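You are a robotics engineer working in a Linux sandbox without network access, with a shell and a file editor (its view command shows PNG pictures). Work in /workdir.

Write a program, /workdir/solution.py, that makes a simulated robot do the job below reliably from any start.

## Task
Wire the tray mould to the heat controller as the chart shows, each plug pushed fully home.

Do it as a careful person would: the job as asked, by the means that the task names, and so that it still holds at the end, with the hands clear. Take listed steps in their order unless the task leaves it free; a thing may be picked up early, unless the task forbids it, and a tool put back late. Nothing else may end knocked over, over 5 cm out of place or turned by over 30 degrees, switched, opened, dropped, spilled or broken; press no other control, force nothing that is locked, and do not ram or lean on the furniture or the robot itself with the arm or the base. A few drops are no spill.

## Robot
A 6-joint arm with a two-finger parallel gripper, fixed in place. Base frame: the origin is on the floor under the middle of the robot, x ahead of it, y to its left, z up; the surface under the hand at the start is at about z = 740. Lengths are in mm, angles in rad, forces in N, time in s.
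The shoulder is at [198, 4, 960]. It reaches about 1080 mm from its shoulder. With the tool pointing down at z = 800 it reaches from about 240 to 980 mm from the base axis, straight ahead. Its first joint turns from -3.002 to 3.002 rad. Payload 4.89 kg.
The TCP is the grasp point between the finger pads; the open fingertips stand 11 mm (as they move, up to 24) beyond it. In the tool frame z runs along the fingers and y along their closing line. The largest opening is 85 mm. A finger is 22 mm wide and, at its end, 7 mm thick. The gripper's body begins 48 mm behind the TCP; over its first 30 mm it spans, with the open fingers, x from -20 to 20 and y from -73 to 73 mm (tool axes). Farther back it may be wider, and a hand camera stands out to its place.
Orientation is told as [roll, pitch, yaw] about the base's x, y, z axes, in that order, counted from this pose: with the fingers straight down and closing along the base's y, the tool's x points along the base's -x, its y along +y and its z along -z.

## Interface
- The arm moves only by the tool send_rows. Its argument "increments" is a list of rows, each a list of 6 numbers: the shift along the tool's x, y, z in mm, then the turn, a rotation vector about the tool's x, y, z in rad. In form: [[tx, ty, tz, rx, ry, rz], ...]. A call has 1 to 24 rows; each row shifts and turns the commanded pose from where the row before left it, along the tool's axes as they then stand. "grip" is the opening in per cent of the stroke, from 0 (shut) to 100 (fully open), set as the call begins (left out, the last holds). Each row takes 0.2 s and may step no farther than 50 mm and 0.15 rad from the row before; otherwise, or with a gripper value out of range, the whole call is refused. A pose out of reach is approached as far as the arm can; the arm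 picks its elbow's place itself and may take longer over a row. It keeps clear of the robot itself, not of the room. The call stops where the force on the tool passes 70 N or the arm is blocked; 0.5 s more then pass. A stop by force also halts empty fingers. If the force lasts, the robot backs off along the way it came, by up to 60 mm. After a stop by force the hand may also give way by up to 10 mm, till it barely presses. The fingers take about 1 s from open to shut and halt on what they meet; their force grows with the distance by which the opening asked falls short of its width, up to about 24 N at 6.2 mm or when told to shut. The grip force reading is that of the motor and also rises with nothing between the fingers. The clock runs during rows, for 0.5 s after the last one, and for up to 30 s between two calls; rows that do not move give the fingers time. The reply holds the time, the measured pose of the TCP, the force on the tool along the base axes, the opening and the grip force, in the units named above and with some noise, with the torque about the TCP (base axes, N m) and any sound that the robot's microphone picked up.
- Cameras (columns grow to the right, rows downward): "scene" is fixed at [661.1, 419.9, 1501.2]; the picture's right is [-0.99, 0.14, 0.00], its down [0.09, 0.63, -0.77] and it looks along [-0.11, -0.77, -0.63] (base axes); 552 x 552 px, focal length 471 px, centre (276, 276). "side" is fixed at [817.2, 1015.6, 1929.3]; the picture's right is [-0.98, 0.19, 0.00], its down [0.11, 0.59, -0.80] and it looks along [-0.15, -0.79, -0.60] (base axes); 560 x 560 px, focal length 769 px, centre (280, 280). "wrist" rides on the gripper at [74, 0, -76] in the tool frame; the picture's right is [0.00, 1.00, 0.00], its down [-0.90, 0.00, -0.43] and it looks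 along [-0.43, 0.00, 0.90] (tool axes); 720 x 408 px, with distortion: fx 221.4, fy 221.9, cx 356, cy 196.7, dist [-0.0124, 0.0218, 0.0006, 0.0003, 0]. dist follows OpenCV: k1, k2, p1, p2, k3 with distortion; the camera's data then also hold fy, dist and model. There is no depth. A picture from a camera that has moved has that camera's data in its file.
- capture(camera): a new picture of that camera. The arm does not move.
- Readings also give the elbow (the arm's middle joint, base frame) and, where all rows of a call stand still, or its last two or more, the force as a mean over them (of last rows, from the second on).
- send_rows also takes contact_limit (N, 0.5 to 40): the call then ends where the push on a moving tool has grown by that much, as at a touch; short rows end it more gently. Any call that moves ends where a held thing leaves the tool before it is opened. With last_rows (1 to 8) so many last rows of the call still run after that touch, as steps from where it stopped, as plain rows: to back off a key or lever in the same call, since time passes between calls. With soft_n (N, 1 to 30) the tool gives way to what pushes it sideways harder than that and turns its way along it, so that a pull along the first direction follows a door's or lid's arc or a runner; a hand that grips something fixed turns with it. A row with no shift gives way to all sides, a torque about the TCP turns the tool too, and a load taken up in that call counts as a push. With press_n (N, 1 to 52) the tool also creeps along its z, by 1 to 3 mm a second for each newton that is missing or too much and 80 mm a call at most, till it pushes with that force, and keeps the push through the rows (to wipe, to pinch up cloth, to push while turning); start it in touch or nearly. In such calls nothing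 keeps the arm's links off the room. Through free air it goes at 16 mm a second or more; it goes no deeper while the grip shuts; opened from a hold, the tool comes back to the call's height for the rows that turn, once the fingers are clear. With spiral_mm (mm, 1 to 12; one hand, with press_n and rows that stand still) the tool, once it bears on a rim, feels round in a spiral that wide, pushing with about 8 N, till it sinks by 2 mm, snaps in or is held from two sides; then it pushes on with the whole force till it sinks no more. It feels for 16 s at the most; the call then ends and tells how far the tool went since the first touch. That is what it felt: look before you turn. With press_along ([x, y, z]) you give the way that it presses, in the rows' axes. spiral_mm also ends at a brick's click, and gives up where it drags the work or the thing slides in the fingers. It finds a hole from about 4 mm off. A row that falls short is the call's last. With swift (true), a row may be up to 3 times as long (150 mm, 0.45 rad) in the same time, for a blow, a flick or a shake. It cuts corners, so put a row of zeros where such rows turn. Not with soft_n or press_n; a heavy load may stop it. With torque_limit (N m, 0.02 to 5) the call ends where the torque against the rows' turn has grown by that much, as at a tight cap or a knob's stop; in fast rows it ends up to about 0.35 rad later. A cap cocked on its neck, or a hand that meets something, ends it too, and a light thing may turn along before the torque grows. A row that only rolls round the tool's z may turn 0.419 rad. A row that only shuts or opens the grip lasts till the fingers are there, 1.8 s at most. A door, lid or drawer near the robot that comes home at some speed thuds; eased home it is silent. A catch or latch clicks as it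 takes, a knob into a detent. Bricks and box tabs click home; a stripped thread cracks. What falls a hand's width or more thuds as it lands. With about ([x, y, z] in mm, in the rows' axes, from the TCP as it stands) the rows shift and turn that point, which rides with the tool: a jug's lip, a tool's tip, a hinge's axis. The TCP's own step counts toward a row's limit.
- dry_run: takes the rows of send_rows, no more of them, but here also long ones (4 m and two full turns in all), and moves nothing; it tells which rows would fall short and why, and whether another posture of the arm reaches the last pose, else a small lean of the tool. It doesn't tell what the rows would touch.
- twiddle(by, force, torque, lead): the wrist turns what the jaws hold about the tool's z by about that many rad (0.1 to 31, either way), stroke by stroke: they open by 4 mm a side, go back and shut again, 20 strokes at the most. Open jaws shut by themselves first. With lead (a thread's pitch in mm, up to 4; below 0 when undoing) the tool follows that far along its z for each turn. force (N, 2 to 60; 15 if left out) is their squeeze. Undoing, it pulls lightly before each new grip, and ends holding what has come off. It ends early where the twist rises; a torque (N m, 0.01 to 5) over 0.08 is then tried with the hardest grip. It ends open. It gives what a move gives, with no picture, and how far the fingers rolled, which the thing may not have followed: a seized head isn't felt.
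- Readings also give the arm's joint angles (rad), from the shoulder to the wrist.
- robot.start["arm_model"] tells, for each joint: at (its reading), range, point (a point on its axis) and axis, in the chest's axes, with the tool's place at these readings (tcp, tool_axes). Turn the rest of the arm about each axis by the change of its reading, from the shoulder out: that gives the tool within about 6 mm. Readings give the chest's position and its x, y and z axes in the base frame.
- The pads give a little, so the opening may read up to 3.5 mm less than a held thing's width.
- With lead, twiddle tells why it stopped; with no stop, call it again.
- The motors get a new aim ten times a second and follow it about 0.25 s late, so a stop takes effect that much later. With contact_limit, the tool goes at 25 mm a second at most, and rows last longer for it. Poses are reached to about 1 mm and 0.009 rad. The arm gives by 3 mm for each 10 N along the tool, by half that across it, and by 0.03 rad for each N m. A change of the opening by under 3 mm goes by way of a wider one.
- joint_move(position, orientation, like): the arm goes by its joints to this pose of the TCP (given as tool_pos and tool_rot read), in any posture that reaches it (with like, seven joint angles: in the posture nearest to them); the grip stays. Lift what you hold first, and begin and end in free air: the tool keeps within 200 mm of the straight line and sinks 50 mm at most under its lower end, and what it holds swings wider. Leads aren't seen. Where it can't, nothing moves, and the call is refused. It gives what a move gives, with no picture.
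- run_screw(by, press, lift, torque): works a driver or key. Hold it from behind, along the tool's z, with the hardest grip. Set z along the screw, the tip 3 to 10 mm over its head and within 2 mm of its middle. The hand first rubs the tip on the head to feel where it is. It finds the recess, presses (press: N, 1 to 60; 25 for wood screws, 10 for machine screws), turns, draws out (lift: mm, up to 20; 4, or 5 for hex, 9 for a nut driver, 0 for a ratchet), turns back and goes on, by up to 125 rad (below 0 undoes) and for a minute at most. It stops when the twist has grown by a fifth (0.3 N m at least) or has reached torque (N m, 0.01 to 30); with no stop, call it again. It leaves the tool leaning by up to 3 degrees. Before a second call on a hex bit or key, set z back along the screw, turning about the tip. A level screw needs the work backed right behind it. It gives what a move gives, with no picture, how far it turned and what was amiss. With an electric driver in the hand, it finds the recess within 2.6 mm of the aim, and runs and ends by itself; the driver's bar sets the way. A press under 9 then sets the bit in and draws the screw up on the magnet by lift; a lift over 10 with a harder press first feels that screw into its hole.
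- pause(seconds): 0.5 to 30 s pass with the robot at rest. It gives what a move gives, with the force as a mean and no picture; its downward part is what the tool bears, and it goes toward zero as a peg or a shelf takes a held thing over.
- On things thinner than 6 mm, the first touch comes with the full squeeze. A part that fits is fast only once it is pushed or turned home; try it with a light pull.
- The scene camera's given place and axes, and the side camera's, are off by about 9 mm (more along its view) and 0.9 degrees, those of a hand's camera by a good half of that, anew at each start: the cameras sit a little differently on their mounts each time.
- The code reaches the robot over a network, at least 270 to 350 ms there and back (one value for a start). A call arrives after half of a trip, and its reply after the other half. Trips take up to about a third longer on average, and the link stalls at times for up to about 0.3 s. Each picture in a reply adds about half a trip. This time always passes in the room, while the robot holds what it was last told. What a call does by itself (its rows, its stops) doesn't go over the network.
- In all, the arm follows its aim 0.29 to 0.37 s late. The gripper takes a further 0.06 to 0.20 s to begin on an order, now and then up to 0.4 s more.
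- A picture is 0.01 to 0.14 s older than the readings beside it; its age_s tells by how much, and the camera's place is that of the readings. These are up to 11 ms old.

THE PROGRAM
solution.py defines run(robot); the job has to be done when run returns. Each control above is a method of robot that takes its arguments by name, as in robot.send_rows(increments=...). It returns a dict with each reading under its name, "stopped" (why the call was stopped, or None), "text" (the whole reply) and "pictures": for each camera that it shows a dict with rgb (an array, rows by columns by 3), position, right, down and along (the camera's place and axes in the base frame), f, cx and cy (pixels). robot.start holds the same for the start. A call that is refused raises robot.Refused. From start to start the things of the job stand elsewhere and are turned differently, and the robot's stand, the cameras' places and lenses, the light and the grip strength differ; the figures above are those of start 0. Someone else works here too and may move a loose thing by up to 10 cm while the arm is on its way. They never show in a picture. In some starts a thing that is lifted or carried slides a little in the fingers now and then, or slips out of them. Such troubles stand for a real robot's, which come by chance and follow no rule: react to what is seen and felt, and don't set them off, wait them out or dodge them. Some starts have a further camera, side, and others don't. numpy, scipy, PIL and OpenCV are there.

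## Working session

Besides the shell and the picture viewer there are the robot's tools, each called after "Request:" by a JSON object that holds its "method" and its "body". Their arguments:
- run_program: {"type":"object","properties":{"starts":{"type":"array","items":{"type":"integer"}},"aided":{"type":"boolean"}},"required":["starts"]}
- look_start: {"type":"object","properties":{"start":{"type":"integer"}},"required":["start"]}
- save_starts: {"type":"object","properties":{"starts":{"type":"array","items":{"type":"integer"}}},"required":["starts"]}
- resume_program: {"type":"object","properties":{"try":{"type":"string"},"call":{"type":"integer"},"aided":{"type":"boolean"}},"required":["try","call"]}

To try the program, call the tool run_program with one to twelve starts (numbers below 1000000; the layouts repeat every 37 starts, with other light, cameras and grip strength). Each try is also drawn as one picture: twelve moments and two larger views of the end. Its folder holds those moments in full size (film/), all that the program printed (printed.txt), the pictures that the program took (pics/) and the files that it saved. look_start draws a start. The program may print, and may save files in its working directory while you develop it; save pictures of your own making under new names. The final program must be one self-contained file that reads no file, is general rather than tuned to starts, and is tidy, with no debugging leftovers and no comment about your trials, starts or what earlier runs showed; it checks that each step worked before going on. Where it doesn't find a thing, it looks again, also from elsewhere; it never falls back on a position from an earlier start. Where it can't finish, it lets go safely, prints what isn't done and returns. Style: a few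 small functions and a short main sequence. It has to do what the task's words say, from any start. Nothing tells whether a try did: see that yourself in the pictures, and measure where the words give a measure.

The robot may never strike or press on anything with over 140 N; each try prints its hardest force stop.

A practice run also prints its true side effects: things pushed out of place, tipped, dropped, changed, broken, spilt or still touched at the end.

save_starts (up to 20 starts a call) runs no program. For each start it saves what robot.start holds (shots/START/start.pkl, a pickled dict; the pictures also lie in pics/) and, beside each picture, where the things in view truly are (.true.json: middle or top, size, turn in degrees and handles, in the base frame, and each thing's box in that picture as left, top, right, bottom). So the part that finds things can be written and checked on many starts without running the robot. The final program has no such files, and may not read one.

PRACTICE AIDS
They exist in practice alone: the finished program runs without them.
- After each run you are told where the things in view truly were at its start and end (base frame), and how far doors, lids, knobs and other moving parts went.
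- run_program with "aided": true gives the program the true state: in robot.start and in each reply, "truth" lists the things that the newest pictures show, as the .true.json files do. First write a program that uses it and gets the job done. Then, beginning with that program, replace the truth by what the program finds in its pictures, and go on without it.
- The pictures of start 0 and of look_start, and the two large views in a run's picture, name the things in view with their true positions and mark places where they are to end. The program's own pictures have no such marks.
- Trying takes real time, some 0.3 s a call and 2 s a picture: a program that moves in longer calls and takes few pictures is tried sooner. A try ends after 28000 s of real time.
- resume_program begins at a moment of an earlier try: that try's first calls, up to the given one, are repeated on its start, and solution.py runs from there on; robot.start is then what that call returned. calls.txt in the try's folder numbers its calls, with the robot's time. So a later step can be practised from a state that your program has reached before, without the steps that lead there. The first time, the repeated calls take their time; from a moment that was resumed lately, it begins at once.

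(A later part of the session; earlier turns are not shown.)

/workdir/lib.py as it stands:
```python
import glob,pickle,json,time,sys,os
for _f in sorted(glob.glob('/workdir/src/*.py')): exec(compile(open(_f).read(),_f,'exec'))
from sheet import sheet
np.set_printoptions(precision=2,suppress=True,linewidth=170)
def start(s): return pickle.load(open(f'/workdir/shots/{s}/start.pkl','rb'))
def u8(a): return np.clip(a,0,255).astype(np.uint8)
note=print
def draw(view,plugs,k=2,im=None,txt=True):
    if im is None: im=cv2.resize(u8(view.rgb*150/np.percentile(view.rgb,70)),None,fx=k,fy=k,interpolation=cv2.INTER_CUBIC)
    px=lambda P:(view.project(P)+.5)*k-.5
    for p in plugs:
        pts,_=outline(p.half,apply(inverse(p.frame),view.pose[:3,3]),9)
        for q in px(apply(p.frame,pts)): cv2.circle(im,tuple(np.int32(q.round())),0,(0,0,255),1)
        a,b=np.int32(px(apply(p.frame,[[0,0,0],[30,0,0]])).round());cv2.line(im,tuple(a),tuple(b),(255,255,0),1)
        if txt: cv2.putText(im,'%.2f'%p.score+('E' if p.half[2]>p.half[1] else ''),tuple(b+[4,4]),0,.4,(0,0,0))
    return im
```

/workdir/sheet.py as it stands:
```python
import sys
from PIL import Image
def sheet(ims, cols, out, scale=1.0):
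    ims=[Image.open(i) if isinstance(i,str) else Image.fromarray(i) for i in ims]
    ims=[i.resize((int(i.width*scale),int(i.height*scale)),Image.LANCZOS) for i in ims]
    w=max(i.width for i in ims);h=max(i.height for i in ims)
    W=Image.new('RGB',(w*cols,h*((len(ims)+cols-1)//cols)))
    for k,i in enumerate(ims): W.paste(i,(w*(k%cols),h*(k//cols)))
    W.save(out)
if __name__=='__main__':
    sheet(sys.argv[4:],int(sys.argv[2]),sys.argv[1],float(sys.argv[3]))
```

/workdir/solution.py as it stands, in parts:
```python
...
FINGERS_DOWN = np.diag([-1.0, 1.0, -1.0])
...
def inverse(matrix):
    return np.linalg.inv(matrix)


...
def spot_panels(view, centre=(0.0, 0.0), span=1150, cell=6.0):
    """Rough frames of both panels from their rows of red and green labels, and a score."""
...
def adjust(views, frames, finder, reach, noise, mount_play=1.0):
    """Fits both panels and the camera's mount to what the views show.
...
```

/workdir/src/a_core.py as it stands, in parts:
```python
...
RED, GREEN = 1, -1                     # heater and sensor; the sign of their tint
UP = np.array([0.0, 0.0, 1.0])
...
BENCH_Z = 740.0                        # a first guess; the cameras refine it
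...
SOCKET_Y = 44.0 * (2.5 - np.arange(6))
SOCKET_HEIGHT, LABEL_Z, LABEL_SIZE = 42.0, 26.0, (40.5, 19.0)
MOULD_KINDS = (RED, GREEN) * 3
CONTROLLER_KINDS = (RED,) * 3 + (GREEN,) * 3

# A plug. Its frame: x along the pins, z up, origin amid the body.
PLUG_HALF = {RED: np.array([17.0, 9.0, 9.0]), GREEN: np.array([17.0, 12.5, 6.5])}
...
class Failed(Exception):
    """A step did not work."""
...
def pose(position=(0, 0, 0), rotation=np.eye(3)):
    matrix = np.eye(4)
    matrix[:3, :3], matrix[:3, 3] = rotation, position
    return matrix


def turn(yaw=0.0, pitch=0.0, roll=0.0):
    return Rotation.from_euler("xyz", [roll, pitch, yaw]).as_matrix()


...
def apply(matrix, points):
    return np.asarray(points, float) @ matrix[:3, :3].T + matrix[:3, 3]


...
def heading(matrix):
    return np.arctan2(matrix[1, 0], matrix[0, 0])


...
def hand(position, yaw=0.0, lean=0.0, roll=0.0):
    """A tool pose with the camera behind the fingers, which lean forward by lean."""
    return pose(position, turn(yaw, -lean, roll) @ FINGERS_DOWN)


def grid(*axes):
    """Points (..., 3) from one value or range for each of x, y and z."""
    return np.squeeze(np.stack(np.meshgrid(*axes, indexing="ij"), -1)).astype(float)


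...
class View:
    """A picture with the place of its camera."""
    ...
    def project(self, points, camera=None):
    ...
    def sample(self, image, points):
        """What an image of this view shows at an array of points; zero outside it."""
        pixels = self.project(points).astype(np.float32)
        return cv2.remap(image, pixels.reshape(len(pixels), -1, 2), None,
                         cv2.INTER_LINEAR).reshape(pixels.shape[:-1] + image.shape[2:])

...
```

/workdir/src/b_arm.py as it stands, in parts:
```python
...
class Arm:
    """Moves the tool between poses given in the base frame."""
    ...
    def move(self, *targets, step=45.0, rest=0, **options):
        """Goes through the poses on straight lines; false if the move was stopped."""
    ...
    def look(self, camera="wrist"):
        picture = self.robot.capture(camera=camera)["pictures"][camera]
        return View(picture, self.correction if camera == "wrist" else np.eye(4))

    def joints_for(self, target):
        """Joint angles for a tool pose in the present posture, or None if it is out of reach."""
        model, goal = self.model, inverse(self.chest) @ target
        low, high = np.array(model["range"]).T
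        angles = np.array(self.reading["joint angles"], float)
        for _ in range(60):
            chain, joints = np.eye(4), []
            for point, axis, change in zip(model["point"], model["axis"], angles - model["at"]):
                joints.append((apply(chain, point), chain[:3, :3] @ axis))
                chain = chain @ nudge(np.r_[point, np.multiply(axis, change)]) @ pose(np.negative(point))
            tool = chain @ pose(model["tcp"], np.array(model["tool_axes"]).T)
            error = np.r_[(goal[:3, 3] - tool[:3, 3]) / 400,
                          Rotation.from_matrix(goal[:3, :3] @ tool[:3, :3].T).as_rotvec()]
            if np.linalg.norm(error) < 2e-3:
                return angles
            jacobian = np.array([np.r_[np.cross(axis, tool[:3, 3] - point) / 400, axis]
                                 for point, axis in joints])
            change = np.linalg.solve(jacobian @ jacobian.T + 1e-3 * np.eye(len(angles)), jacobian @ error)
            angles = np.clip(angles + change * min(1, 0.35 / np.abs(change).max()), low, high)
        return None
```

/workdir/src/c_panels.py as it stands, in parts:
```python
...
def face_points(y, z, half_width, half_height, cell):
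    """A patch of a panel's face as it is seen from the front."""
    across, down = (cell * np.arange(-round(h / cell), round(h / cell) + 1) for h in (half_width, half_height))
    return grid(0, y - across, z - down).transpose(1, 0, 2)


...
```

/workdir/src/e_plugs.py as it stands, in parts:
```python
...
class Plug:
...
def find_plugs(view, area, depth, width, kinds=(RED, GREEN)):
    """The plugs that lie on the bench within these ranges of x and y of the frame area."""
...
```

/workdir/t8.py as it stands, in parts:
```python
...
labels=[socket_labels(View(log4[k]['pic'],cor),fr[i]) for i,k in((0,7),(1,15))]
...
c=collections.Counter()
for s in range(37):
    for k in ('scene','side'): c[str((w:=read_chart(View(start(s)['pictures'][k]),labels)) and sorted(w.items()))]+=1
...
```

View /workdir/v/a.png

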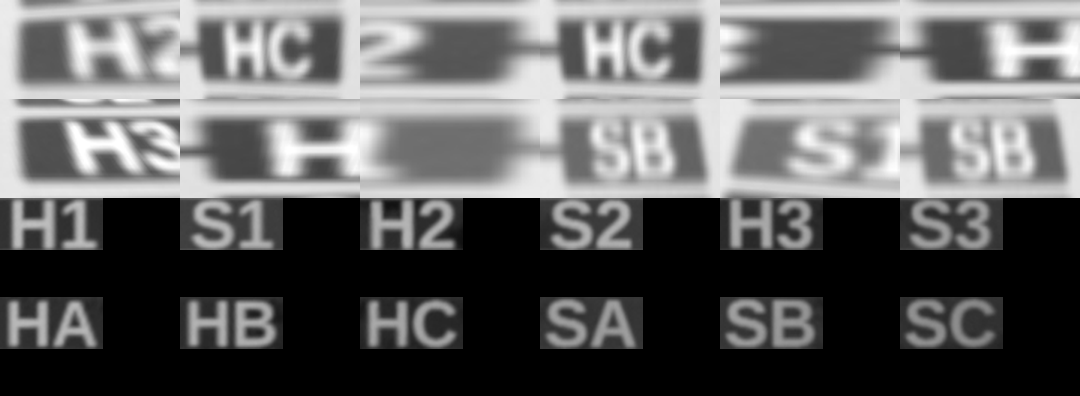

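```bash
cd /workdir && cat > src/d_chart.py <<'E'
# ---------------------------------------------------------------- the chart

def chart_rows(view, kind):
    """The lettering at both ends of each row of this colour: two boxes joined by a line."""
    mask = cv2.morphologyEx(np.uint8(kind * view.tint > 0.04), cv2.MORPH_CLOSE, np.ones((1, 15), np.uint8))
    upright = -np.sign(view.pose[2, 1])
    flat = np.float32([[12, 12], [468, 12], [468, 54], [12, 54]])
    rows = []
    for contour in cv2.findContours(mask, cv2.RETR_EXTERNAL, cv2.CHAIN_APPROX_NONE)[0]:
        hull, (_, _, width, height) = cv2.convexHull(contour), cv2.boundingRect(contour)
        if width < max(100, 4 * height) or not 0.3 < cv2.contourArea(contour) / (cv2.contourArea(hull) + 1) < 0.8:
            continue
        corners = cv2.approxPolyN(np.float32(hull), 4).reshape(-1, 2)
        if len(corners) == 4:
            corners = corners if cv2.contourArea(corners, True) > 0 else corners[::-1]
            corners = np.roll(corners, -np.argmax(upright * (np.roll(corners, -1, 0) - corners)[:, 0]), 0)
            row = cv2.warpPerspective(view.rgb[..., 2], cv2.getPerspectiveTransform(corners, flat), (480, 66))
            rows.append((row[:, :140], row[:, -140:]))
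    return rows


def likeness(box, label):
    """How well a socket's label matches the lettering in a box of the chart."""
    label = cv2.GaussianBlur(label, (0, 0), 1.2)
    return max(cv2.matchTemplate(box, cv2.resize(label, None, fx=wide, fy=high), cv2.TM_CCOEFF_NORMED).max()
               for wide in np.arange(0.8, 1.45, 0.05) for high in np.arange(0.8, 1.3, 0.06))


def assign(costs):
    """The cheapest choice of a different column for each row, and its lead over the next best."""
    rows, columns = costs.shape
    ranked = sorted((costs[range(rows), choice].sum(), choice)
                    for choice in itertools.permutations(range(columns), rows))
    return list(ranked[0][1]), ranked[1][0] - ranked[0][0] if len(ranked) > 1 else np.inf


def read_chart(view, labels):
    """For each socket of the mould the controller's socket, or None if the chart isn't legible."""
    wiring = {}
    for kind in (RED, GREEN):
        rows, ends = chart_rows(view, kind), []
        if len(rows) != MOULD_KINDS.count(kind):
            return None
        for side, kinds in enumerate((MOULD_KINDS, CONTROLLER_KINDS)):
            sockets = np.flatnonzero(np.array(kinds) == kind)
            scores = np.array([[likeness(row[side], labels[side][i]) for i in sockets] for row in rows])
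            best, margin = assign(-scores)
            note('chart', kind, side, scores[np.arange(3), best], margin) #DBG
            if margin < 0.08 or scores[np.arange(len(best)), best].min() < 0.6:
                return None
            ends.append(sockets[best].tolist())
        wiring.update(zip(*ends))
    return wiring


def socket_labels(view, frame):
    return [view.sample(view.rgb, apply(frame, face_points(y, LABEL_Z, 17, 8.5, 0.5)))[..., 2] for y in SOCKET_Y]


E
sed -i 's/^for s in range(37):/for s in range(0):/' t8.py; python t8.py
```

```text
chart 1 0 [0.53 0.48 0.9 ] 0.05525732
None
chart 1 0 [0.88 0.95 0.97] 0.16584015
chart 1 1 [0.85 0.93 0.95] 0.326231
chart -1 0 [0.93 0.97 0.98] 0.20309186
chart -1 1 [0.82 0.95 0.98] 0.38533783
{0: 1, 2: 2, 4: 0, 1: 4, 3: 5, 5: 3}
Counter()
0.2522869110107422 4
1.0 1.0 [ 0.2  -0.44  0.22] 0.1
1.0 0.64 [-0.26 -1.04 -0.15] 2.3
0.98 1.0 [117.53 -58.58  -2.63] 5.0
0.84 0.72 [ 0.84 -3.   -0.07] -12.0
0.7971420288085938 10
```

View /workdir/v/a.png

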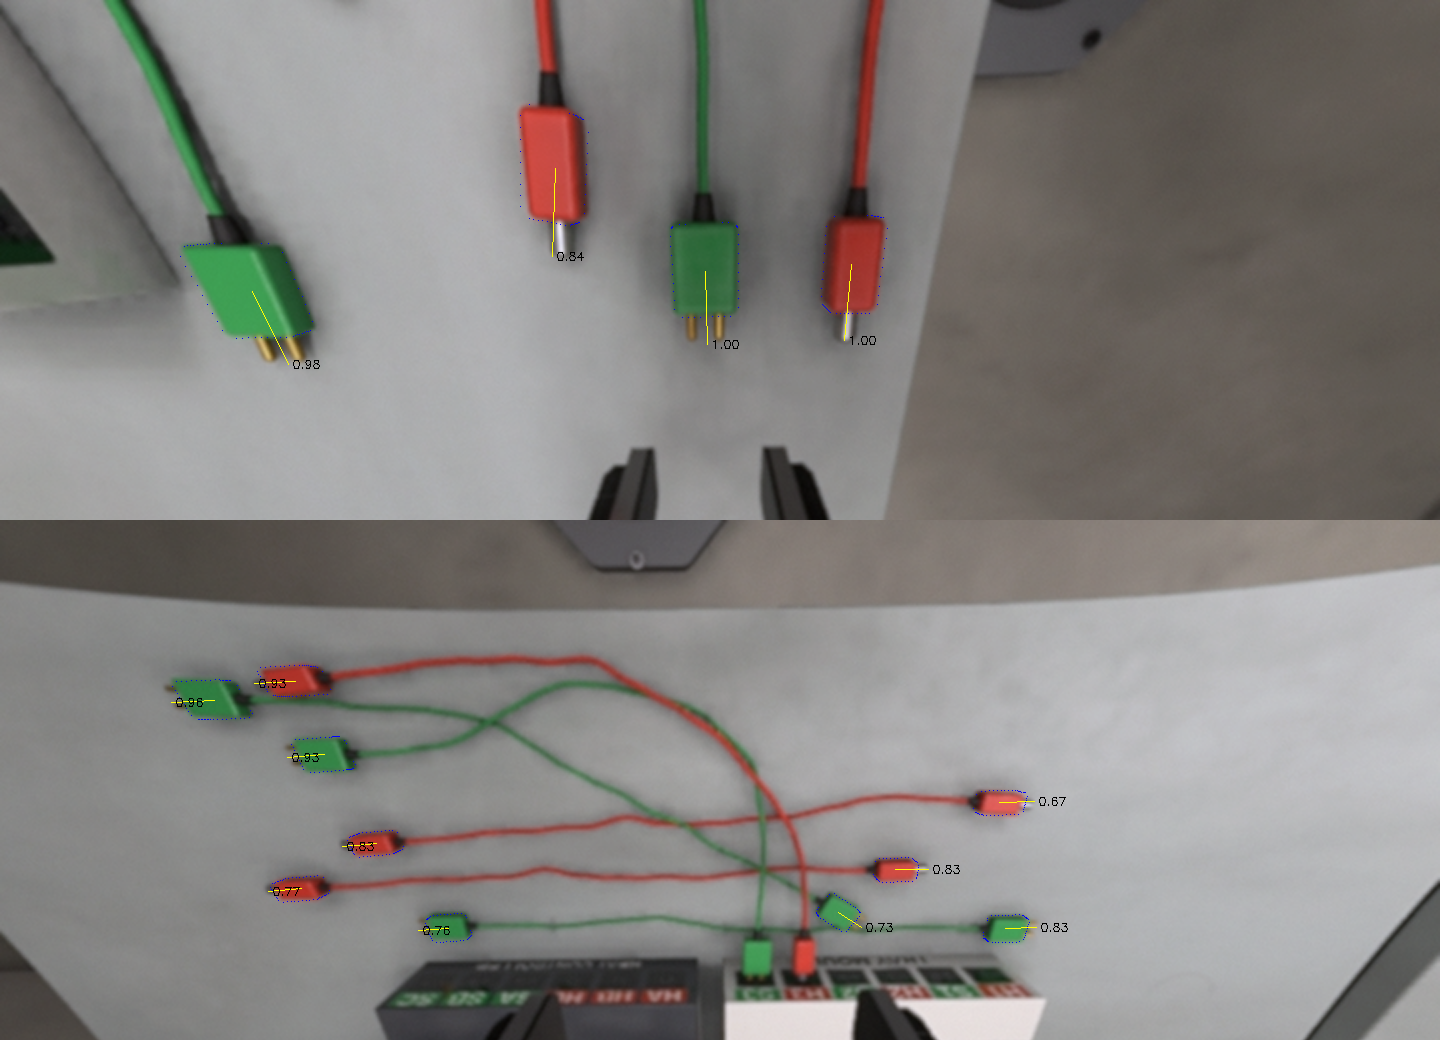

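```bash
cd /workdir && cat > t9.py <<'E'
from lib import *
fr,cor=pickle.load(open('cal.pkl','rb'))[0]
log=pickle.load(open('runs/006_start0/log.pkl','rb'))
ims=[]
for e in log:
    if e['tag'] not in('close','above','shut'): continue
    v=View(e['pic'],cor)
    T=[x for x in e['truth'] if 'plug' in x['name']]
    if e['tag']=='close' and not ims: print(T[0])
    P=[]
    for x in T:
        k=RED if 'heater' in x['name'] else GREEN
        p=Plug(k,pose(x['centre'],turn(np.radians(x['yaw']+90)))@pose([-1.2,0,0]),PLUG_HALF[k])
        if np.linalg.norm(p.frame[:3,3]-v.pose[:3,3])>190: continue
        im=draw(v,[p],4,txt=False);c=np.int32(v.project(p.frame[:3,3])*4)
        im=np.pad(im,((200,200),(200,200),(0,0)))
        ims.append(im[c[1]+20:c[1]+380,c[0]+80:c[0]+320])
sheet(ims,6,'v/a.png',1)
E
python t9.py
```

```text
{'name': 'heater plug', 'centre': [610.0, -23.0, 749.0], 'size': [18.0, 18.0, 57.0], 'yaw': -43.0, 'tilt': 90, 'foot_top_z': [740.0, 758.0]}
```

View /workdir/v/a.png

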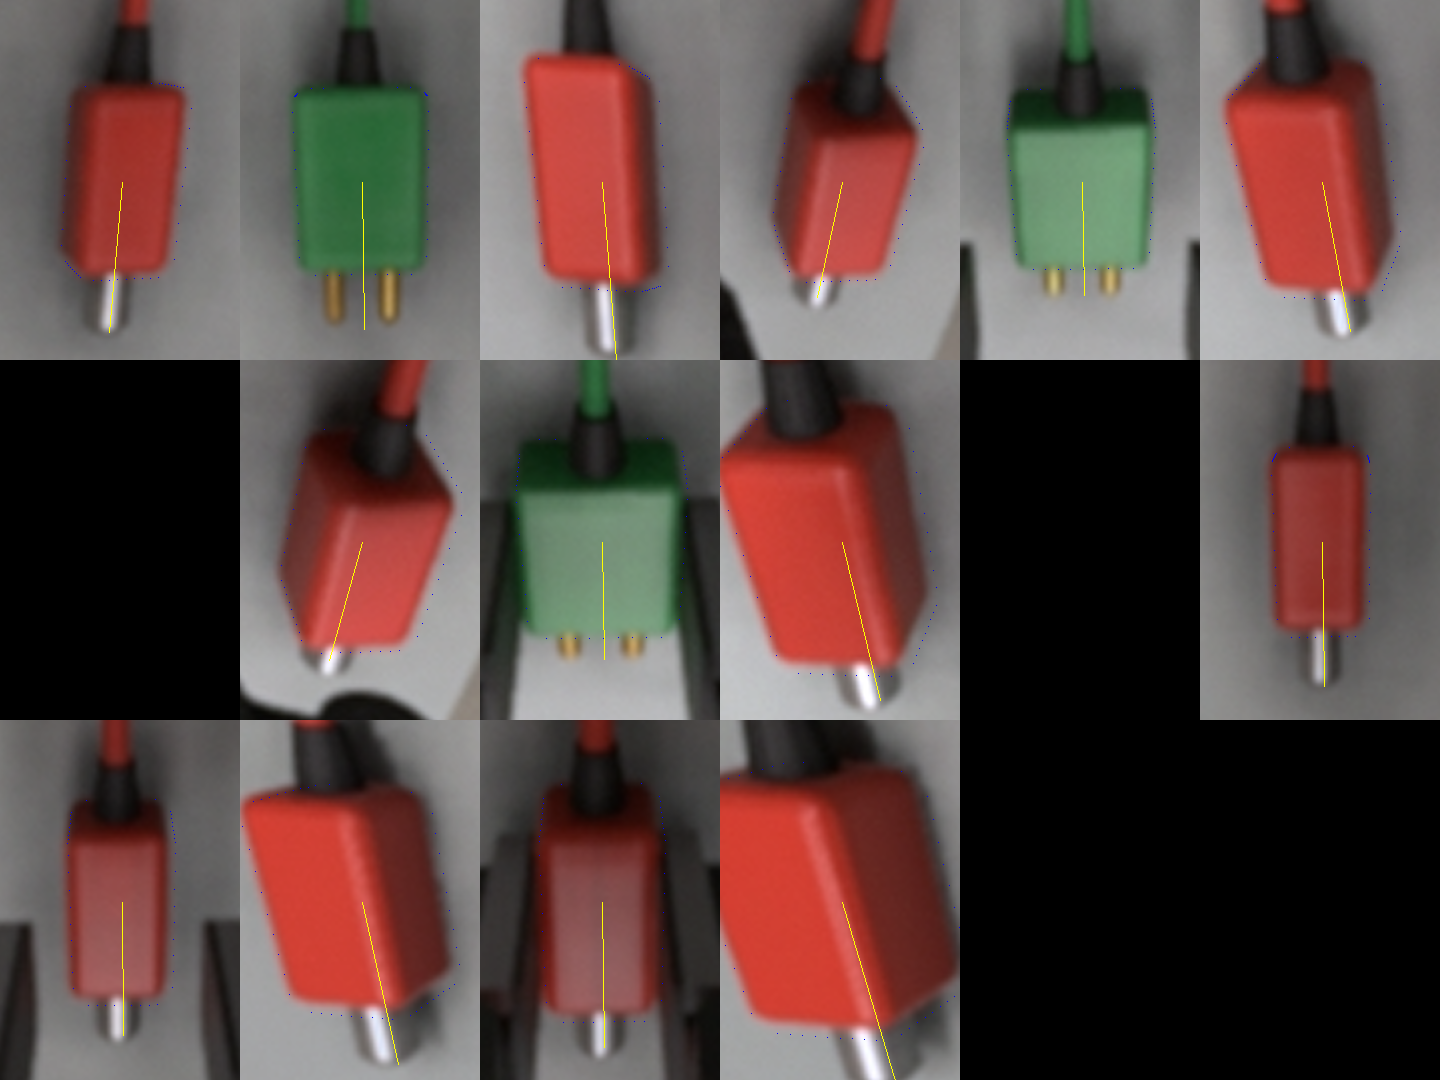

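```bash
cd /workdir && python - <<'E'
from lib import *
d=start(0);m=d['arm_model']
for k in m: print(k,np.array(m[k]).round(2).tolist())
print(d['text'][-700:])
for s in (0,2,7,8,14,31):
    d=start(s);print(s,d['tool_pos'],d['tool_rot'],d['joint angles'],d['chest position'],{k:(round(p['f']),p['rgb'].shape[:2]) for k,p in d['pictures'].items()})
print({(round(start(s)['pictures']['wrist']['f']),start(s)['pictures']['wrist']['rgb'].shape[:2]) for s in range(37)})
for s in range(0,37,4):
    d=start(s);r,p,y=d['tool_rot'];T=pose(d['tool_pos'],turn(y,p,r)@FINGERS_DOWN);M=inverse(T)@View(d['pictures']['wrist']).given
    print(s,M[:3,3],M[:3,2],d['tool_pos'])
E
cat runs/004_start0/solution.py | tail -n 45
```

```text
at [-1.54, -0.15, 0.0, 1.88, 1.73, 1.57, -1.54]
range [[-2.97, 2.97], [-1.66, 1.95], [0.0, 0.0], [0.03, 2.86], [-1.15, 4.76], [-2.97, 2.97], [-3.05, 3.05]]
point [[60.0, 0.0, 0.0], [198.0, 3.6, 0.0], [198.0, 3.6, 0.0], [65.3, 65.0, 420.0], [75.5, -322.2, 359.8], [202.5, -318.9, 359.8], [205.1, -418.9, 259.9]]
axis [[0.0, 0.0, 1.0], [1.0, 0.03, 0.0], [0.0, 0.0, 0.0], [1.0, 0.03, 0.0], [-1.0, -0.03, 0.0], [-0.03, 1.0, -0.0], [0.0, -0.0, -1.0]]
    for yaw in np.radians(np.arange(-180, 180, 3)):
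        frame = pose([*centre, BENCH_Z + SOCKET_HEIGHT], turn(yaw))
        beyond = max(apply(inverse(frame), view.pose[:3, 3])[0], inverse(frame)[0, 3] + 350)
        points = flat[steps > beyond]
        if len(points) < 2:
            continue
        strip = cv2.blur(view.sample(apply(frame, points), tints), (int(30 / cell) | 1, 1))
        maps = []
        for kinds in (MOULD_KINDS, CONTROLLER_KINDS):
            labels = [np.clip(kind * np.roll(strip, -int(np.floor(y / cell)), 1), -0.1, 0.12)
                      for kind, y in zip(kinds, SOCKET_Y)]
            maps.append(np.min(labels, 0) + np.mean(labels, 0))
        near = (int(60 / cell) | 1, int(120 / cell) | 1)
        beside = np.roll(ndimage.maximum_filter(maps[1], near), int(320 / cell), 1)
        both = np.minimum(maps[0], beside) + 0.25 * (maps[0] + beside)
        at = np.unravel_index(np.argmax(both), both.shape)
        if both[at] > best[0]:
            close = np.abs(points - points[at] - [0, -320, 0]).max(-1) < 70
            other = np.unravel_index(np.argmax(np.where(close, maps[1], -1)), both.shape)
            best = (both[at], [frame @ pose(points[i] * [1, 1, 0] - [0, cell / 2, 0]) for i in (at, other)])
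    return best


import pickle
def run(robot):
    arm = Arm(robot)
    mount = inverse(arm.pose) @ View(robot.start['pictures']['wrist']).given
    sc, frames = max((spot_panels(View(c)) for c in robot.start['pictures'].values()), key=lambda t: t[0])
    log = []
    def snap(T, tag):
        arm.move(T, rest=3)
        r1 = arm.reading
        pic = robot.capture(camera='wrist')['pictures']['wrist']
        r2 = robot.pause(seconds=0.5)
        log.append(dict(tag=tag, aim=T, r1=r1, r2=r2, pic=pic))
    mid = pose((frames[0][:3, 3] + frames[1][:3, 3]) / 2, frames[0][:3, :3])
    snap(mid @ hand([-160, 0, 170], 0, 0.45), 'over')
    for i, F in enumerate(frames):
        for az, el, roll, D, off in [(0, 35, 0, 185, 0), (35, 35, 15, 185, 5), (30, 55, -25, 185, 0), (0, 55, 0, 170, 0), (-30, 55, 25, 185, 0), (-35, 35, -15, 185, 5), (0, 35, 0, 170, 25), (0, 30, 0, 250, 10)]:
            R = turn(np.radians(az), np.radians(el))
            cam = pose(-D * R[:, 0], turn(np.radians(az), np.radians(el - off), np.radians(roll)) @ np.array([[0, 0, 1], [1, 0, 0], [0, 1, 0.]]))
            T = F @ cam @ inverse(mount)
            if arm.joints_for(T) is not None:
                snap(T, i)
    pickle.dump((frames, log), open('log.pkl', 'wb'))Traceback (most recent call last):
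  File "<stdin>", line 3, in <module>
numpy._core._exceptions._UFuncOutputCastingError: Cannot cast ufunc 'multiply' output from dtype('float64') to dtype('bool') with casting rule 'same_kind'
```

```bash
cd /workdir && python - <<'E'
from lib import *
d=start(0);m=d['arm_model']
print(d['text'][-400:])
for s in (0,2,7,8,14,31):
    d=start(s);print(s,d['tool_pos'],d['tool_rot'],d['joint angles'],d['chest position'],{k:(round(p['f']),p['rgb'].shape[:2]) for k,p in d['pictures'].items()})
print({(round(start(s)['pictures']['wrist']['f']),start(s)['pictures']['wrist']['rgb'].shape[:2]) for s in range(37)})
for s in range(0,37,9):
    d=start(s);r,p,y=d['tool_rot'];T=pose(d['tool_pos'],turn(y,p,r)@FINGERS_DOWN);M=inverse(T)@View(d['pictures']['wrist']).given
    print(s,M[:3,3],M[:3,2],d['tool_pos'])
E
```

```text
time_s: 0.0
tool_pos: [205.1, -419.1, 1077.9]
tool_rot: [-0.002, 0.0, 0.0]
force: [0.5, 0.0, 0.2]
wrist_torque: [-0.02, 0.0, -0.04]
gripper_width: 85.0
grasp_force: 0.0
joint angles: [-1.545, -0.154, 0.0, 1.878, 1.726, 1.571, -1.545]
elbow: [67.9, 63.8, 1378.4]
chest position: [-0.0, 0.0, 960.1]
chest axes: [[1.0, -0.0002, 0.0], [0.0002, 1.0, 0.0], [0.0, 0.0, 1.0]]
0 [205.1, -419.1, 1077.9] [-0.002, 0.0, 0.0] [-1.545, -0.154, 0.0, 1.878, 1.726, 1.571, -1.545] [-0.0, 0.0, 960.1] {'scene': (471, (552, 552)), 'wrist': (221, (408, 720)), 'side': (769, (560, 560))}
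2 [622.7, 100.2, 1139.5] [0.0, 0.0, 0.0] [-0.061, 0.15, 0.0, 1.417, 1.567, 1.571, -0.061] [-0.1, 0.1, 960.0] {'scene': (539, (552, 552)), 'wrist': (221, (408, 720)), 'side': (444, (560, 560))}
7 [449.5, 239.7, 1068.0] [0.0, 0.0, 0.0] [0.255, -0.113, 0.0, 1.869, 1.756, 1.571, 0.255] [0.0, -0.1, 960.0] {'scene': (486, (552, 552)), 'wrist': (221, (408, 720)), 'side': (769, (560, 560))}
8 [4.5, 457.1, 1083.6] [0.002, 0.0, 0.0] [1.396, -0.112, 0.0, 1.827, 1.717, 1.571, 1.396] [-0.1, 0.1, 960.0] {'scene': (474, (552, 552)), 'wrist': (221, (408, 720)), 'side': (734, (560, 560))}
14 [556.5, 65.0, 1080.0] [-0.002, 0.0, 0.0] [-0.14, -0.01, 0.0, 1.744, 1.731, 1.573, -0.141] [-0.0, 0.0, 960.0] {'scene': (443, (552, 552)), 'wrist': (221, (408, 720)), 'side': (512, (560, 560))}
31 [286.3, -537.4, 1061.4] [0.0, 0.0, 0.0] [-1.405, 0.195, 0.0, 1.564, 1.759, 1.571, -1.405] [-0.0, -0.0, 960.0] {'scene': (758, (552, 552)), 'wrist': (221, (408, 720)), 'side': (466, (560, 560))}
{(221, (408, 720))}
0 [ 74.3   -0.35 -76.4 ] [-0.43  0.    0.9 ] [205.1, -419.1, 1077.9]
9 [ 77.74   0.4  -81.86] [-0.43 -0.    0.9 ] [599.0, 74.4, 1112.9]
18 [ 76.86  -0.16 -81.25] [-0.43 -0.    0.9 ] [489.6, -239.3, 1122.5]
27 [ 76.44  -0.4  -81.85] [-0.43 -0.    0.9 ] [531.0, -10.5, 1129.5]
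36 [ 77.78  -0.3  -81.72] [-0.43 -0.    0.9 ] [555.3, 75.0, 1069.2]
```

```bash
cd /workdir && cat runs/006_start0/pics/002_wrist.json; head -n 6 runs/006_start0/calls.txt | cut -c1-200; df -h . | tail -1; python - <<'E'
from lib import *
from PIL import Image
log=pickle.load(open('runs/006_start0/log.pkl','rb'))
print((np.array(Image.open('runs/006_start0/pics/002_wrist.png'))==log[0]['pic']['rgb']).all(),{k:v for k,v in log[0]['pic'].items() if k!='rgb'})
for x in log[0]['truth']: print(str(x)[:230])
E
```

```text
{"position": [435.5, -253.7, 1114.5], "right": [0.7049, 0.7093, -0.0017], "down": [0.6415, -0.6364, 0.4283], "along": [0.3028, -0.3029, -0.9036], "f": 221.4, "cx": 356.0, "cy": 196.7, "fy": 221.9, "dist": [-0.0124, 0.0218, 0.0006, 0.0003, 0], "model": "radial", "age_s": 0.039}1 2.6 s send_rows
2 2.9 s capture
3 7.7 s send_rows
4 8.0 s capture
5 9.8 s send_rows
6 11.2 s send_rows
/dev/vda        252G  1.8G   80G   3% /
True {'position': array([ 435.5, -253.7, 1114.5]), 'right': array([ 0.7 ,  0.71, -0.  ]), 'down': array([ 0.64, -0.64,  0.43]), 'along': array([ 0.3, -0.3, -0.9]), 'f': 221.4, 'cx': 356.0, 'cy': 196.7, 'fy': 221.9, 'dist': array([-0.01,  0.02,  0.  ,  0.  ,  0.  ]), 'model': 'radial', 'age_s': 0.039}
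{'name': 'heater lead', 'centre': [422.0, -223.0, 744.0], 'corners': [[592.0, -42.0, 749.0], [251.0, -402.0, 749.0], [251.0, -402.0, 749.0], [592.0, -42.0, 749.0]], 'top_z': 749.0}
{'name': 'heater plug', 'centre': [610.0, -23.0, 749.0], 'size': [18.0, 18.0, 57.0], 'yaw': -43.0, 'tilt': 90, 'foot_top_z': [740.0, 758.0]}
{'name': 'heater plug', 'centre': [233.0, -422.0, 749.0], 'size': [18.0, 18.0, 57.0], 'yaw': 137.0, 'tilt': 90, 'foot_top_z': [740.0, 758.0]}
{'name': 'sensor lead', 'centre': [458.0, -257.0, 744.0], 'corners': [[632.0, -81.0, 746.0], [284.0, -434.0, 746.0], [284.0, -434.0, 746.0], [632.0, -81.0, 746.0]], 'top_z': 747.0}
{'name': 'sensor plug', 'centre': [651.0, -62.0, 746.0], 'size': [25.0, 13.0, 56.0], 'yaw': -45.0, 'tilt': 90, 'foot_top_z': [740.0, 753.0]}
{'name': 'sensor plug', 'centre': [265.0, -451.0, 746.0], 'size': [25.0, 13.0, 56.0], 'yaw': 133.0, 'tilt': 90, 'foot_top_z': [740.0, 753.0]}
{'name': 'heater lead', 'centre': [477.0, -326.0, 744.0], 'corners': [[642.0, -141.0, 749.0], [313.0, -511.0, 749.0], [313.0, -511.0, 749.0], [642.0, -141.0, 749.0]], 'top_z': 749.0}
{'name': 'heater plug', 'centre': [662.0, -123.0, 749.0], 'size': [18.0, 18.0, 57.0], 'yaw': -49.0, 'tilt': 90, 'foot_top_z': [740.0, 758.0]}
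{'name': 'heater plug', 'centre': [295.0, -531.0, 749.0], 'size': [18.0, 18.0, 57.0], 'yaw': 138.0, 'tilt': 90, 'foot_top_z': [740.0, 758.0]}
{'name': 'sensor lead', 'centre': [386.0, -370.0, 744.0], 'corners': [[176.0, -491.0, 746.0], [176.0, -491.0, 746.0], [620.0, -292.0, 746.0], [620.0, -292.0, 746.0]], 'top_z': 747.0}
{'name': 'sensor plug', 'centre': [645.0, -285.0, 747.0], 'size': [25.0, 13.0, 56.0], 'yaw': -74.0, 'tilt': 90, 'foot_top_z': [740.0, 753.0]}
{'name': 'sensor plug', 'centre': [158.0, -509.0, 746.0], 'size': [25.0, 13.0, 56.0], 'yaw': 135.0, 'tilt': 90, 'foot_top_z': [740.0, 753.0]}
{'name': 'heater lead', 'centre': [458.0, -419.0, 744.0], 'corners': [[630.0, -240.0, 749.0], [286.0, -598.0, 749.0], [286.0, -598.0, 749.0], [630.0, -240.0, 749.0]], 'top_z': 749.0}
{'name': 'heater plug', 'centre': [648.0, -221.0, 749.0], 'size': [18.0, 18.0, 57.0], 'yaw': -44.0, 'tilt': 90, 'foot_top_z': [740.0, 758.0]}
{'name': 'heater plug', 'centre': [268.0, -617.0, 749.0], 'size': [18.0, 18.0, 57.0], 'yaw': 136.0, 'tilt': 90, 'foot_top_z': [740.0, 758.0]}
{'name': 'sensor lead', 'centre': [582.0, -371.0, 743.0], 'corners': [[403.0, -543.0, 746.0], [403.0, -543.0, 746.0], [761.0, -199.0, 746.0], [761.0, -199.0, 746.0]], 'top_z': 747.0}
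```

```bash
cd /workdir && cat > src/f_bench.py <<'E'
# ---------------------------------------------------------------- getting to know the bench

@dataclass(eq=False)
class Socket:
    name: str
    kind: int
    frame: np.ndarray                  # that of a plug which is fully home in it


class Bench:
    """The two panels and their sockets. Its frame lies on the bench top between the panels."""

    def __init__(self, panels):
        self.panels = panels
        self.frame = between(*panels)
        self.mould, self.controller = (
            [Socket(name, kind, panel @ pose([-PLUG_HALF[kind][0], y, 0])) for name, kind, y in zip(*row, SOCKET_Y)]
            for panel, row in zip(panels, ((MOULD_NAMES, MOULD_KINDS), (CONTROLLER_NAMES, CONTROLLER_KINDS))))
        face = grid(0, np.arange(-140, 141, 5), np.arange(-42, 37, 6)).reshape(-1, 3)
        self.faces = np.concatenate([apply(panel, face) for panel in panels])

    def local(self, frame):
        return inverse(self.frame) @ frame


def between(mould, controller):
    ahead = mould[:3, 0] + controller[:3, 0]
    return pose((mould + controller)[:3, 3] / 2 - SOCKET_HEIGHT * UP, turn(np.arctan2(ahead[1], ahead[0])))


def panel_guesses(arm):
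    """Where the panels may be: first from the pictures at hand, then from looking round."""
    spotted = [spot_panels(View(picture)) for picture in arm.robot.start["pictures"].values()]
    yield from sorted(spotted, key=lambda guess: -guess[0])
    for bearing in (0.0, -0.8, 0.0, 0.8):
        yield spot_panels(arm.look_from(hand(turn(bearing) @ [520, 0, BENCH_Z + 330], bearing, 0.5)))
        yield spot_panels(arm.look("scene"))


def panel_views(arm, panel, mount):
    """Close views of a panel from all round. The first shows its labels best."""
    views = []
    for bearing, elevation, tilt, roll, distance in PANEL_LOOKS:
        bearing, elevation, tilt, roll = np.radians([bearing, elevation, tilt, roll])
        camera = pose(-distance * turn(bearing, elevation)[:, 0], turn(bearing, tilt, roll)[:, [1, 2, 0]])
        if arm.reaches(panel @ camera @ inverse(mount)):
            views.append(arm.look_from(panel @ camera @ inverse(mount)))
    return views


def find_bench(arm):
    """Measures the panels and the hand camera's mount. Returns the bench and its sockets' labels."""
    for score, panels in panel_guesses(arm):
        if score < 0.1:
            continue
        view = arm.look_from(between(*panels) @ hand([-160, 0, 215], 0, 0.45))
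        panels, _, good = adjust([view], panels, find_labels, 50, 1.5, mount_play=0.01)
        note('rough', score, good) #DBG
        if min(good) < 3:
            continue
        mount = inverse(arm.pose) @ view.given
        views = [panel_views(arm, panel, mount) for panel in panels]
        for finder, reach, noise in ((find_labels, 30, 1.5), (find_labels, 8, 1.5),
                                     (find_rings, 4, 0.3), (find_rings, 2, 0.3)):
            panels, correction, good = adjust(views[0] + views[1], panels, finder, reach, noise)
        note('fine', good, adjust.dbg[2] * ([1]*3+[1000]*3+[1,1,57.296]*2+[1])) #DBG
        if min(good) >= 12:
            arm.correction = correction
            keep('cal', panels, correction) #DBG
            return Bench(panels), [socket_labels(seen[0], panel) for seen, panel in zip(views, panels)]
    raise Failed("the mould and the controller were not found")


def find_wiring(arm, bench, labels):
    """The pairs of sockets that the chart behind the mould joins."""
    for position, lean in (([10, 150, 260], 1.3), ([-60, 150, 260], 1.35), ([30, 150, 310], 1.25),
                           ([-60, 0, 280], 1.35), ([-60, 280, 280], 1.35), ([-60, -150, 300], 1.35)):
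        wiring = read_chart(arm.look_from(bench.frame @ hand(position, 0, lean)), labels)
        if wiring:
            return [(bench.mould[a], bench.controller[b]) for a, b in sorted(wiring.items())]
    raise Failed("the chart could not be read")


E
python - <<'E'
s=open('/workdir/src/a_core.py').read()
s=s.replace("""MOULD_KINDS = (RED, GREEN) * 3
CONTROLLER_KINDS = (RED,) * 3 + (GREEN,) * 3
""","""MOULD_NAMES, MOULD_KINDS = "H1 S1 H2 S2 H3 S3".split(), (RED, GREEN) * 3
CONTROLLER_NAMES, CONTROLLER_KINDS = "HA HB HC SA SB SC".split(), (RED,) * 3 + (GREEN,) * 3
# Bearing, elevation, tilt and roll of the camera in degrees, and its distance from a panel.
PANEL_LOOKS = ((0, 35, 10, 0, 175), (0, 35, 35, 0, 185), (35, 35, 30, 15, 185), (30, 55, 55, -25, 185),
               (0, 55, 55, 0, 175), (-30, 55, 55, 25, 185), (-35, 35, 30, -15, 185), (0, 30, 20, 0, 250))
""")
open('/workdir/src/a_core.py','w').write(s)
s=open('/workdir/src/b_arm.py').read()
s=s.replace("""    def joints_for(self, target):
""","""    def look_from(self, *targets, **options):
        self.move(*targets, rest=2, **options)
        return self.look()

    def reaches(self, target):
        angles = self.joints_for(target)
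        return angles is not None and angles[3] > 0.3

    def joints_for(self, target):
""")
open('/workdir/src/b_arm.py','w').write(s)
E
cat > dev.py <<'E'


# ---- development wrapper
import pickle, time, traceback
np.set_printoptions(precision=1, suppress=True, linewidth=200)
_S = dict(n=0, t=0, log=[], out=None, truth=None)
def note(*a):
    print('[%d %.0f]' % (_S['n'], _S['t']), *[round(float(x), 2) if isinstance(x, (float, np.floating)) else x for x in a], file=_S['out'], flush=True)
def _plain(x):
    if isinstance(x, (list, tuple)): return [_plain(y) for y in x]
    if hasattr(x, '__dataclass_fields__'): return {k: _plain(v) for k, v in vars(x).items()}
    return x
def keep(tag, *a): _S['log'].append((_S['n'], tag, _plain(a)))
def vec(T): return np.r_[T[:3, 3], np.degrees(Rotation.from_matrix(T[:3, :3]).as_rotvec())]
class Spy:
    def __init__(self, robot): self._r = robot; self.start = robot.start; self.Refused = robot.Refused
    def __getattr__(self, name):
        def call(**k):
            r = getattr(self._r, name)(**k)
            _S['n'] += 1; _S['t'] = r.get('time_s', _S['t']); _S['truth'] = r.get('truth') or _S['truth']
            _S['log'].append((_S['n'], name, [k, {a: b for a, b in r.items() if a != 'pictures' and (a != 'truth' or name == 'capture')}]))
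            if r.get('stopped') or r.get('heard'): note('  !', r.get('stopped'), r.get('heard'))
            return r
        return call
_run = run
def run(robot):
    _S.update(n=0, t=0, log=[], out=open('out.txt', 'w'))
    try: _run(Spy(robot))
    except Exception:
        note(traceback.format_exc()); raise
    finally: pickle.dump(_S['log'], open('log.pkl', 'wb'))
E
cat > exp1.py <<'E'
def run(robot):
    arm = Arm(robot)
    bench, labels = find_bench(arm)
    try: note([(a.name, b.name) for a, b in find_wiring(arm, bench, labels)])
    except Failed as f: note(f)
    B = bench.frame
    for p in ([-170, 200, 230], [-170, -200, 230], [-170, 0, 270]):
        view = arm.look_from(B @ hand(p, 0, -0.1)); keep('over')
    plugs = find_plugs(view, B, (-420, -5), (-600, 600))
    plugs.sort(key=lambda p: heading(bench.local(p.frame)))
    last = 0
    for p in plugs:
        yaw = heading(bench.local(p.frame))
        if abs(yaw) > 2.4: continue
        if yaw * last < 0: arm.move(B @ hand([-170, 0, 200]))
        last = yaw
        for lean in (0.2, 0.4, 0.6, 0.0):
            G = p.frame @ hand([-1, 0, 0], 0, lean) @ pose([0, 0, -23.5])
            if arm.reaches(G): break
        note(vec(bench.local(p.frame)), lean, arm.joints_for(G))
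        arm.look_from(pose(UP * 90) @ G, opening=35); keep('close', p)
E
cat >> lib.py <<'E'
from PIL import Image
class Run:
    def __init__(s,name):
        s.dir=glob.glob('/workdir/runs/'+name)[-1]; s.log=pickle.load(open(s.dir+'/log.pkl','rb')); s.name=os.path.basename(s.dir)
        c=s.tags('cal')
        if c: s.panels,s.cor=c[-1][1]; s.bench=Bench(s.panels); s.B=s.bench.frame
        else: s.cor=np.eye(4)
    def tags(s,t): return [(n,a) for n,tag,a in s.log if tag==t]
    def pic(s,n,c='wrist'):
        p=json.load(open(f'{s.dir}/pics/{n:03d}_{c}.json'));p['rgb']=np.array(Image.open(f'{s.dir}/pics/{n:03d}_{c}.png'));return p
    def view(s,n): return View(s.pic(n),s.cor)
    def truth(s,n):
        T=dict(s.tags('capture'))[n][1].get('truth') or []
        return [Plug(k,pose(x['centre'],turn(np.radians(x['yaw']+90)))@pose([-1.2,0,0]),PLUG_HALF[k],x['foot_top_z'][1]-740) for x in T if 'plug' in x['name'] for k in [RED if 'heater' in x['name'] else GREEN]]
def runs(pat): return [Run(os.path.basename(d)) for d in sorted(glob.glob('/workdir/runs/'+pat),key=lambda d:(d.split('_')[0],int(d.split('start')[-1])))]
E
cat src/*.py exp1.py dev.py > solution.py; python -c "import solution"
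```

```text
(no output)
```

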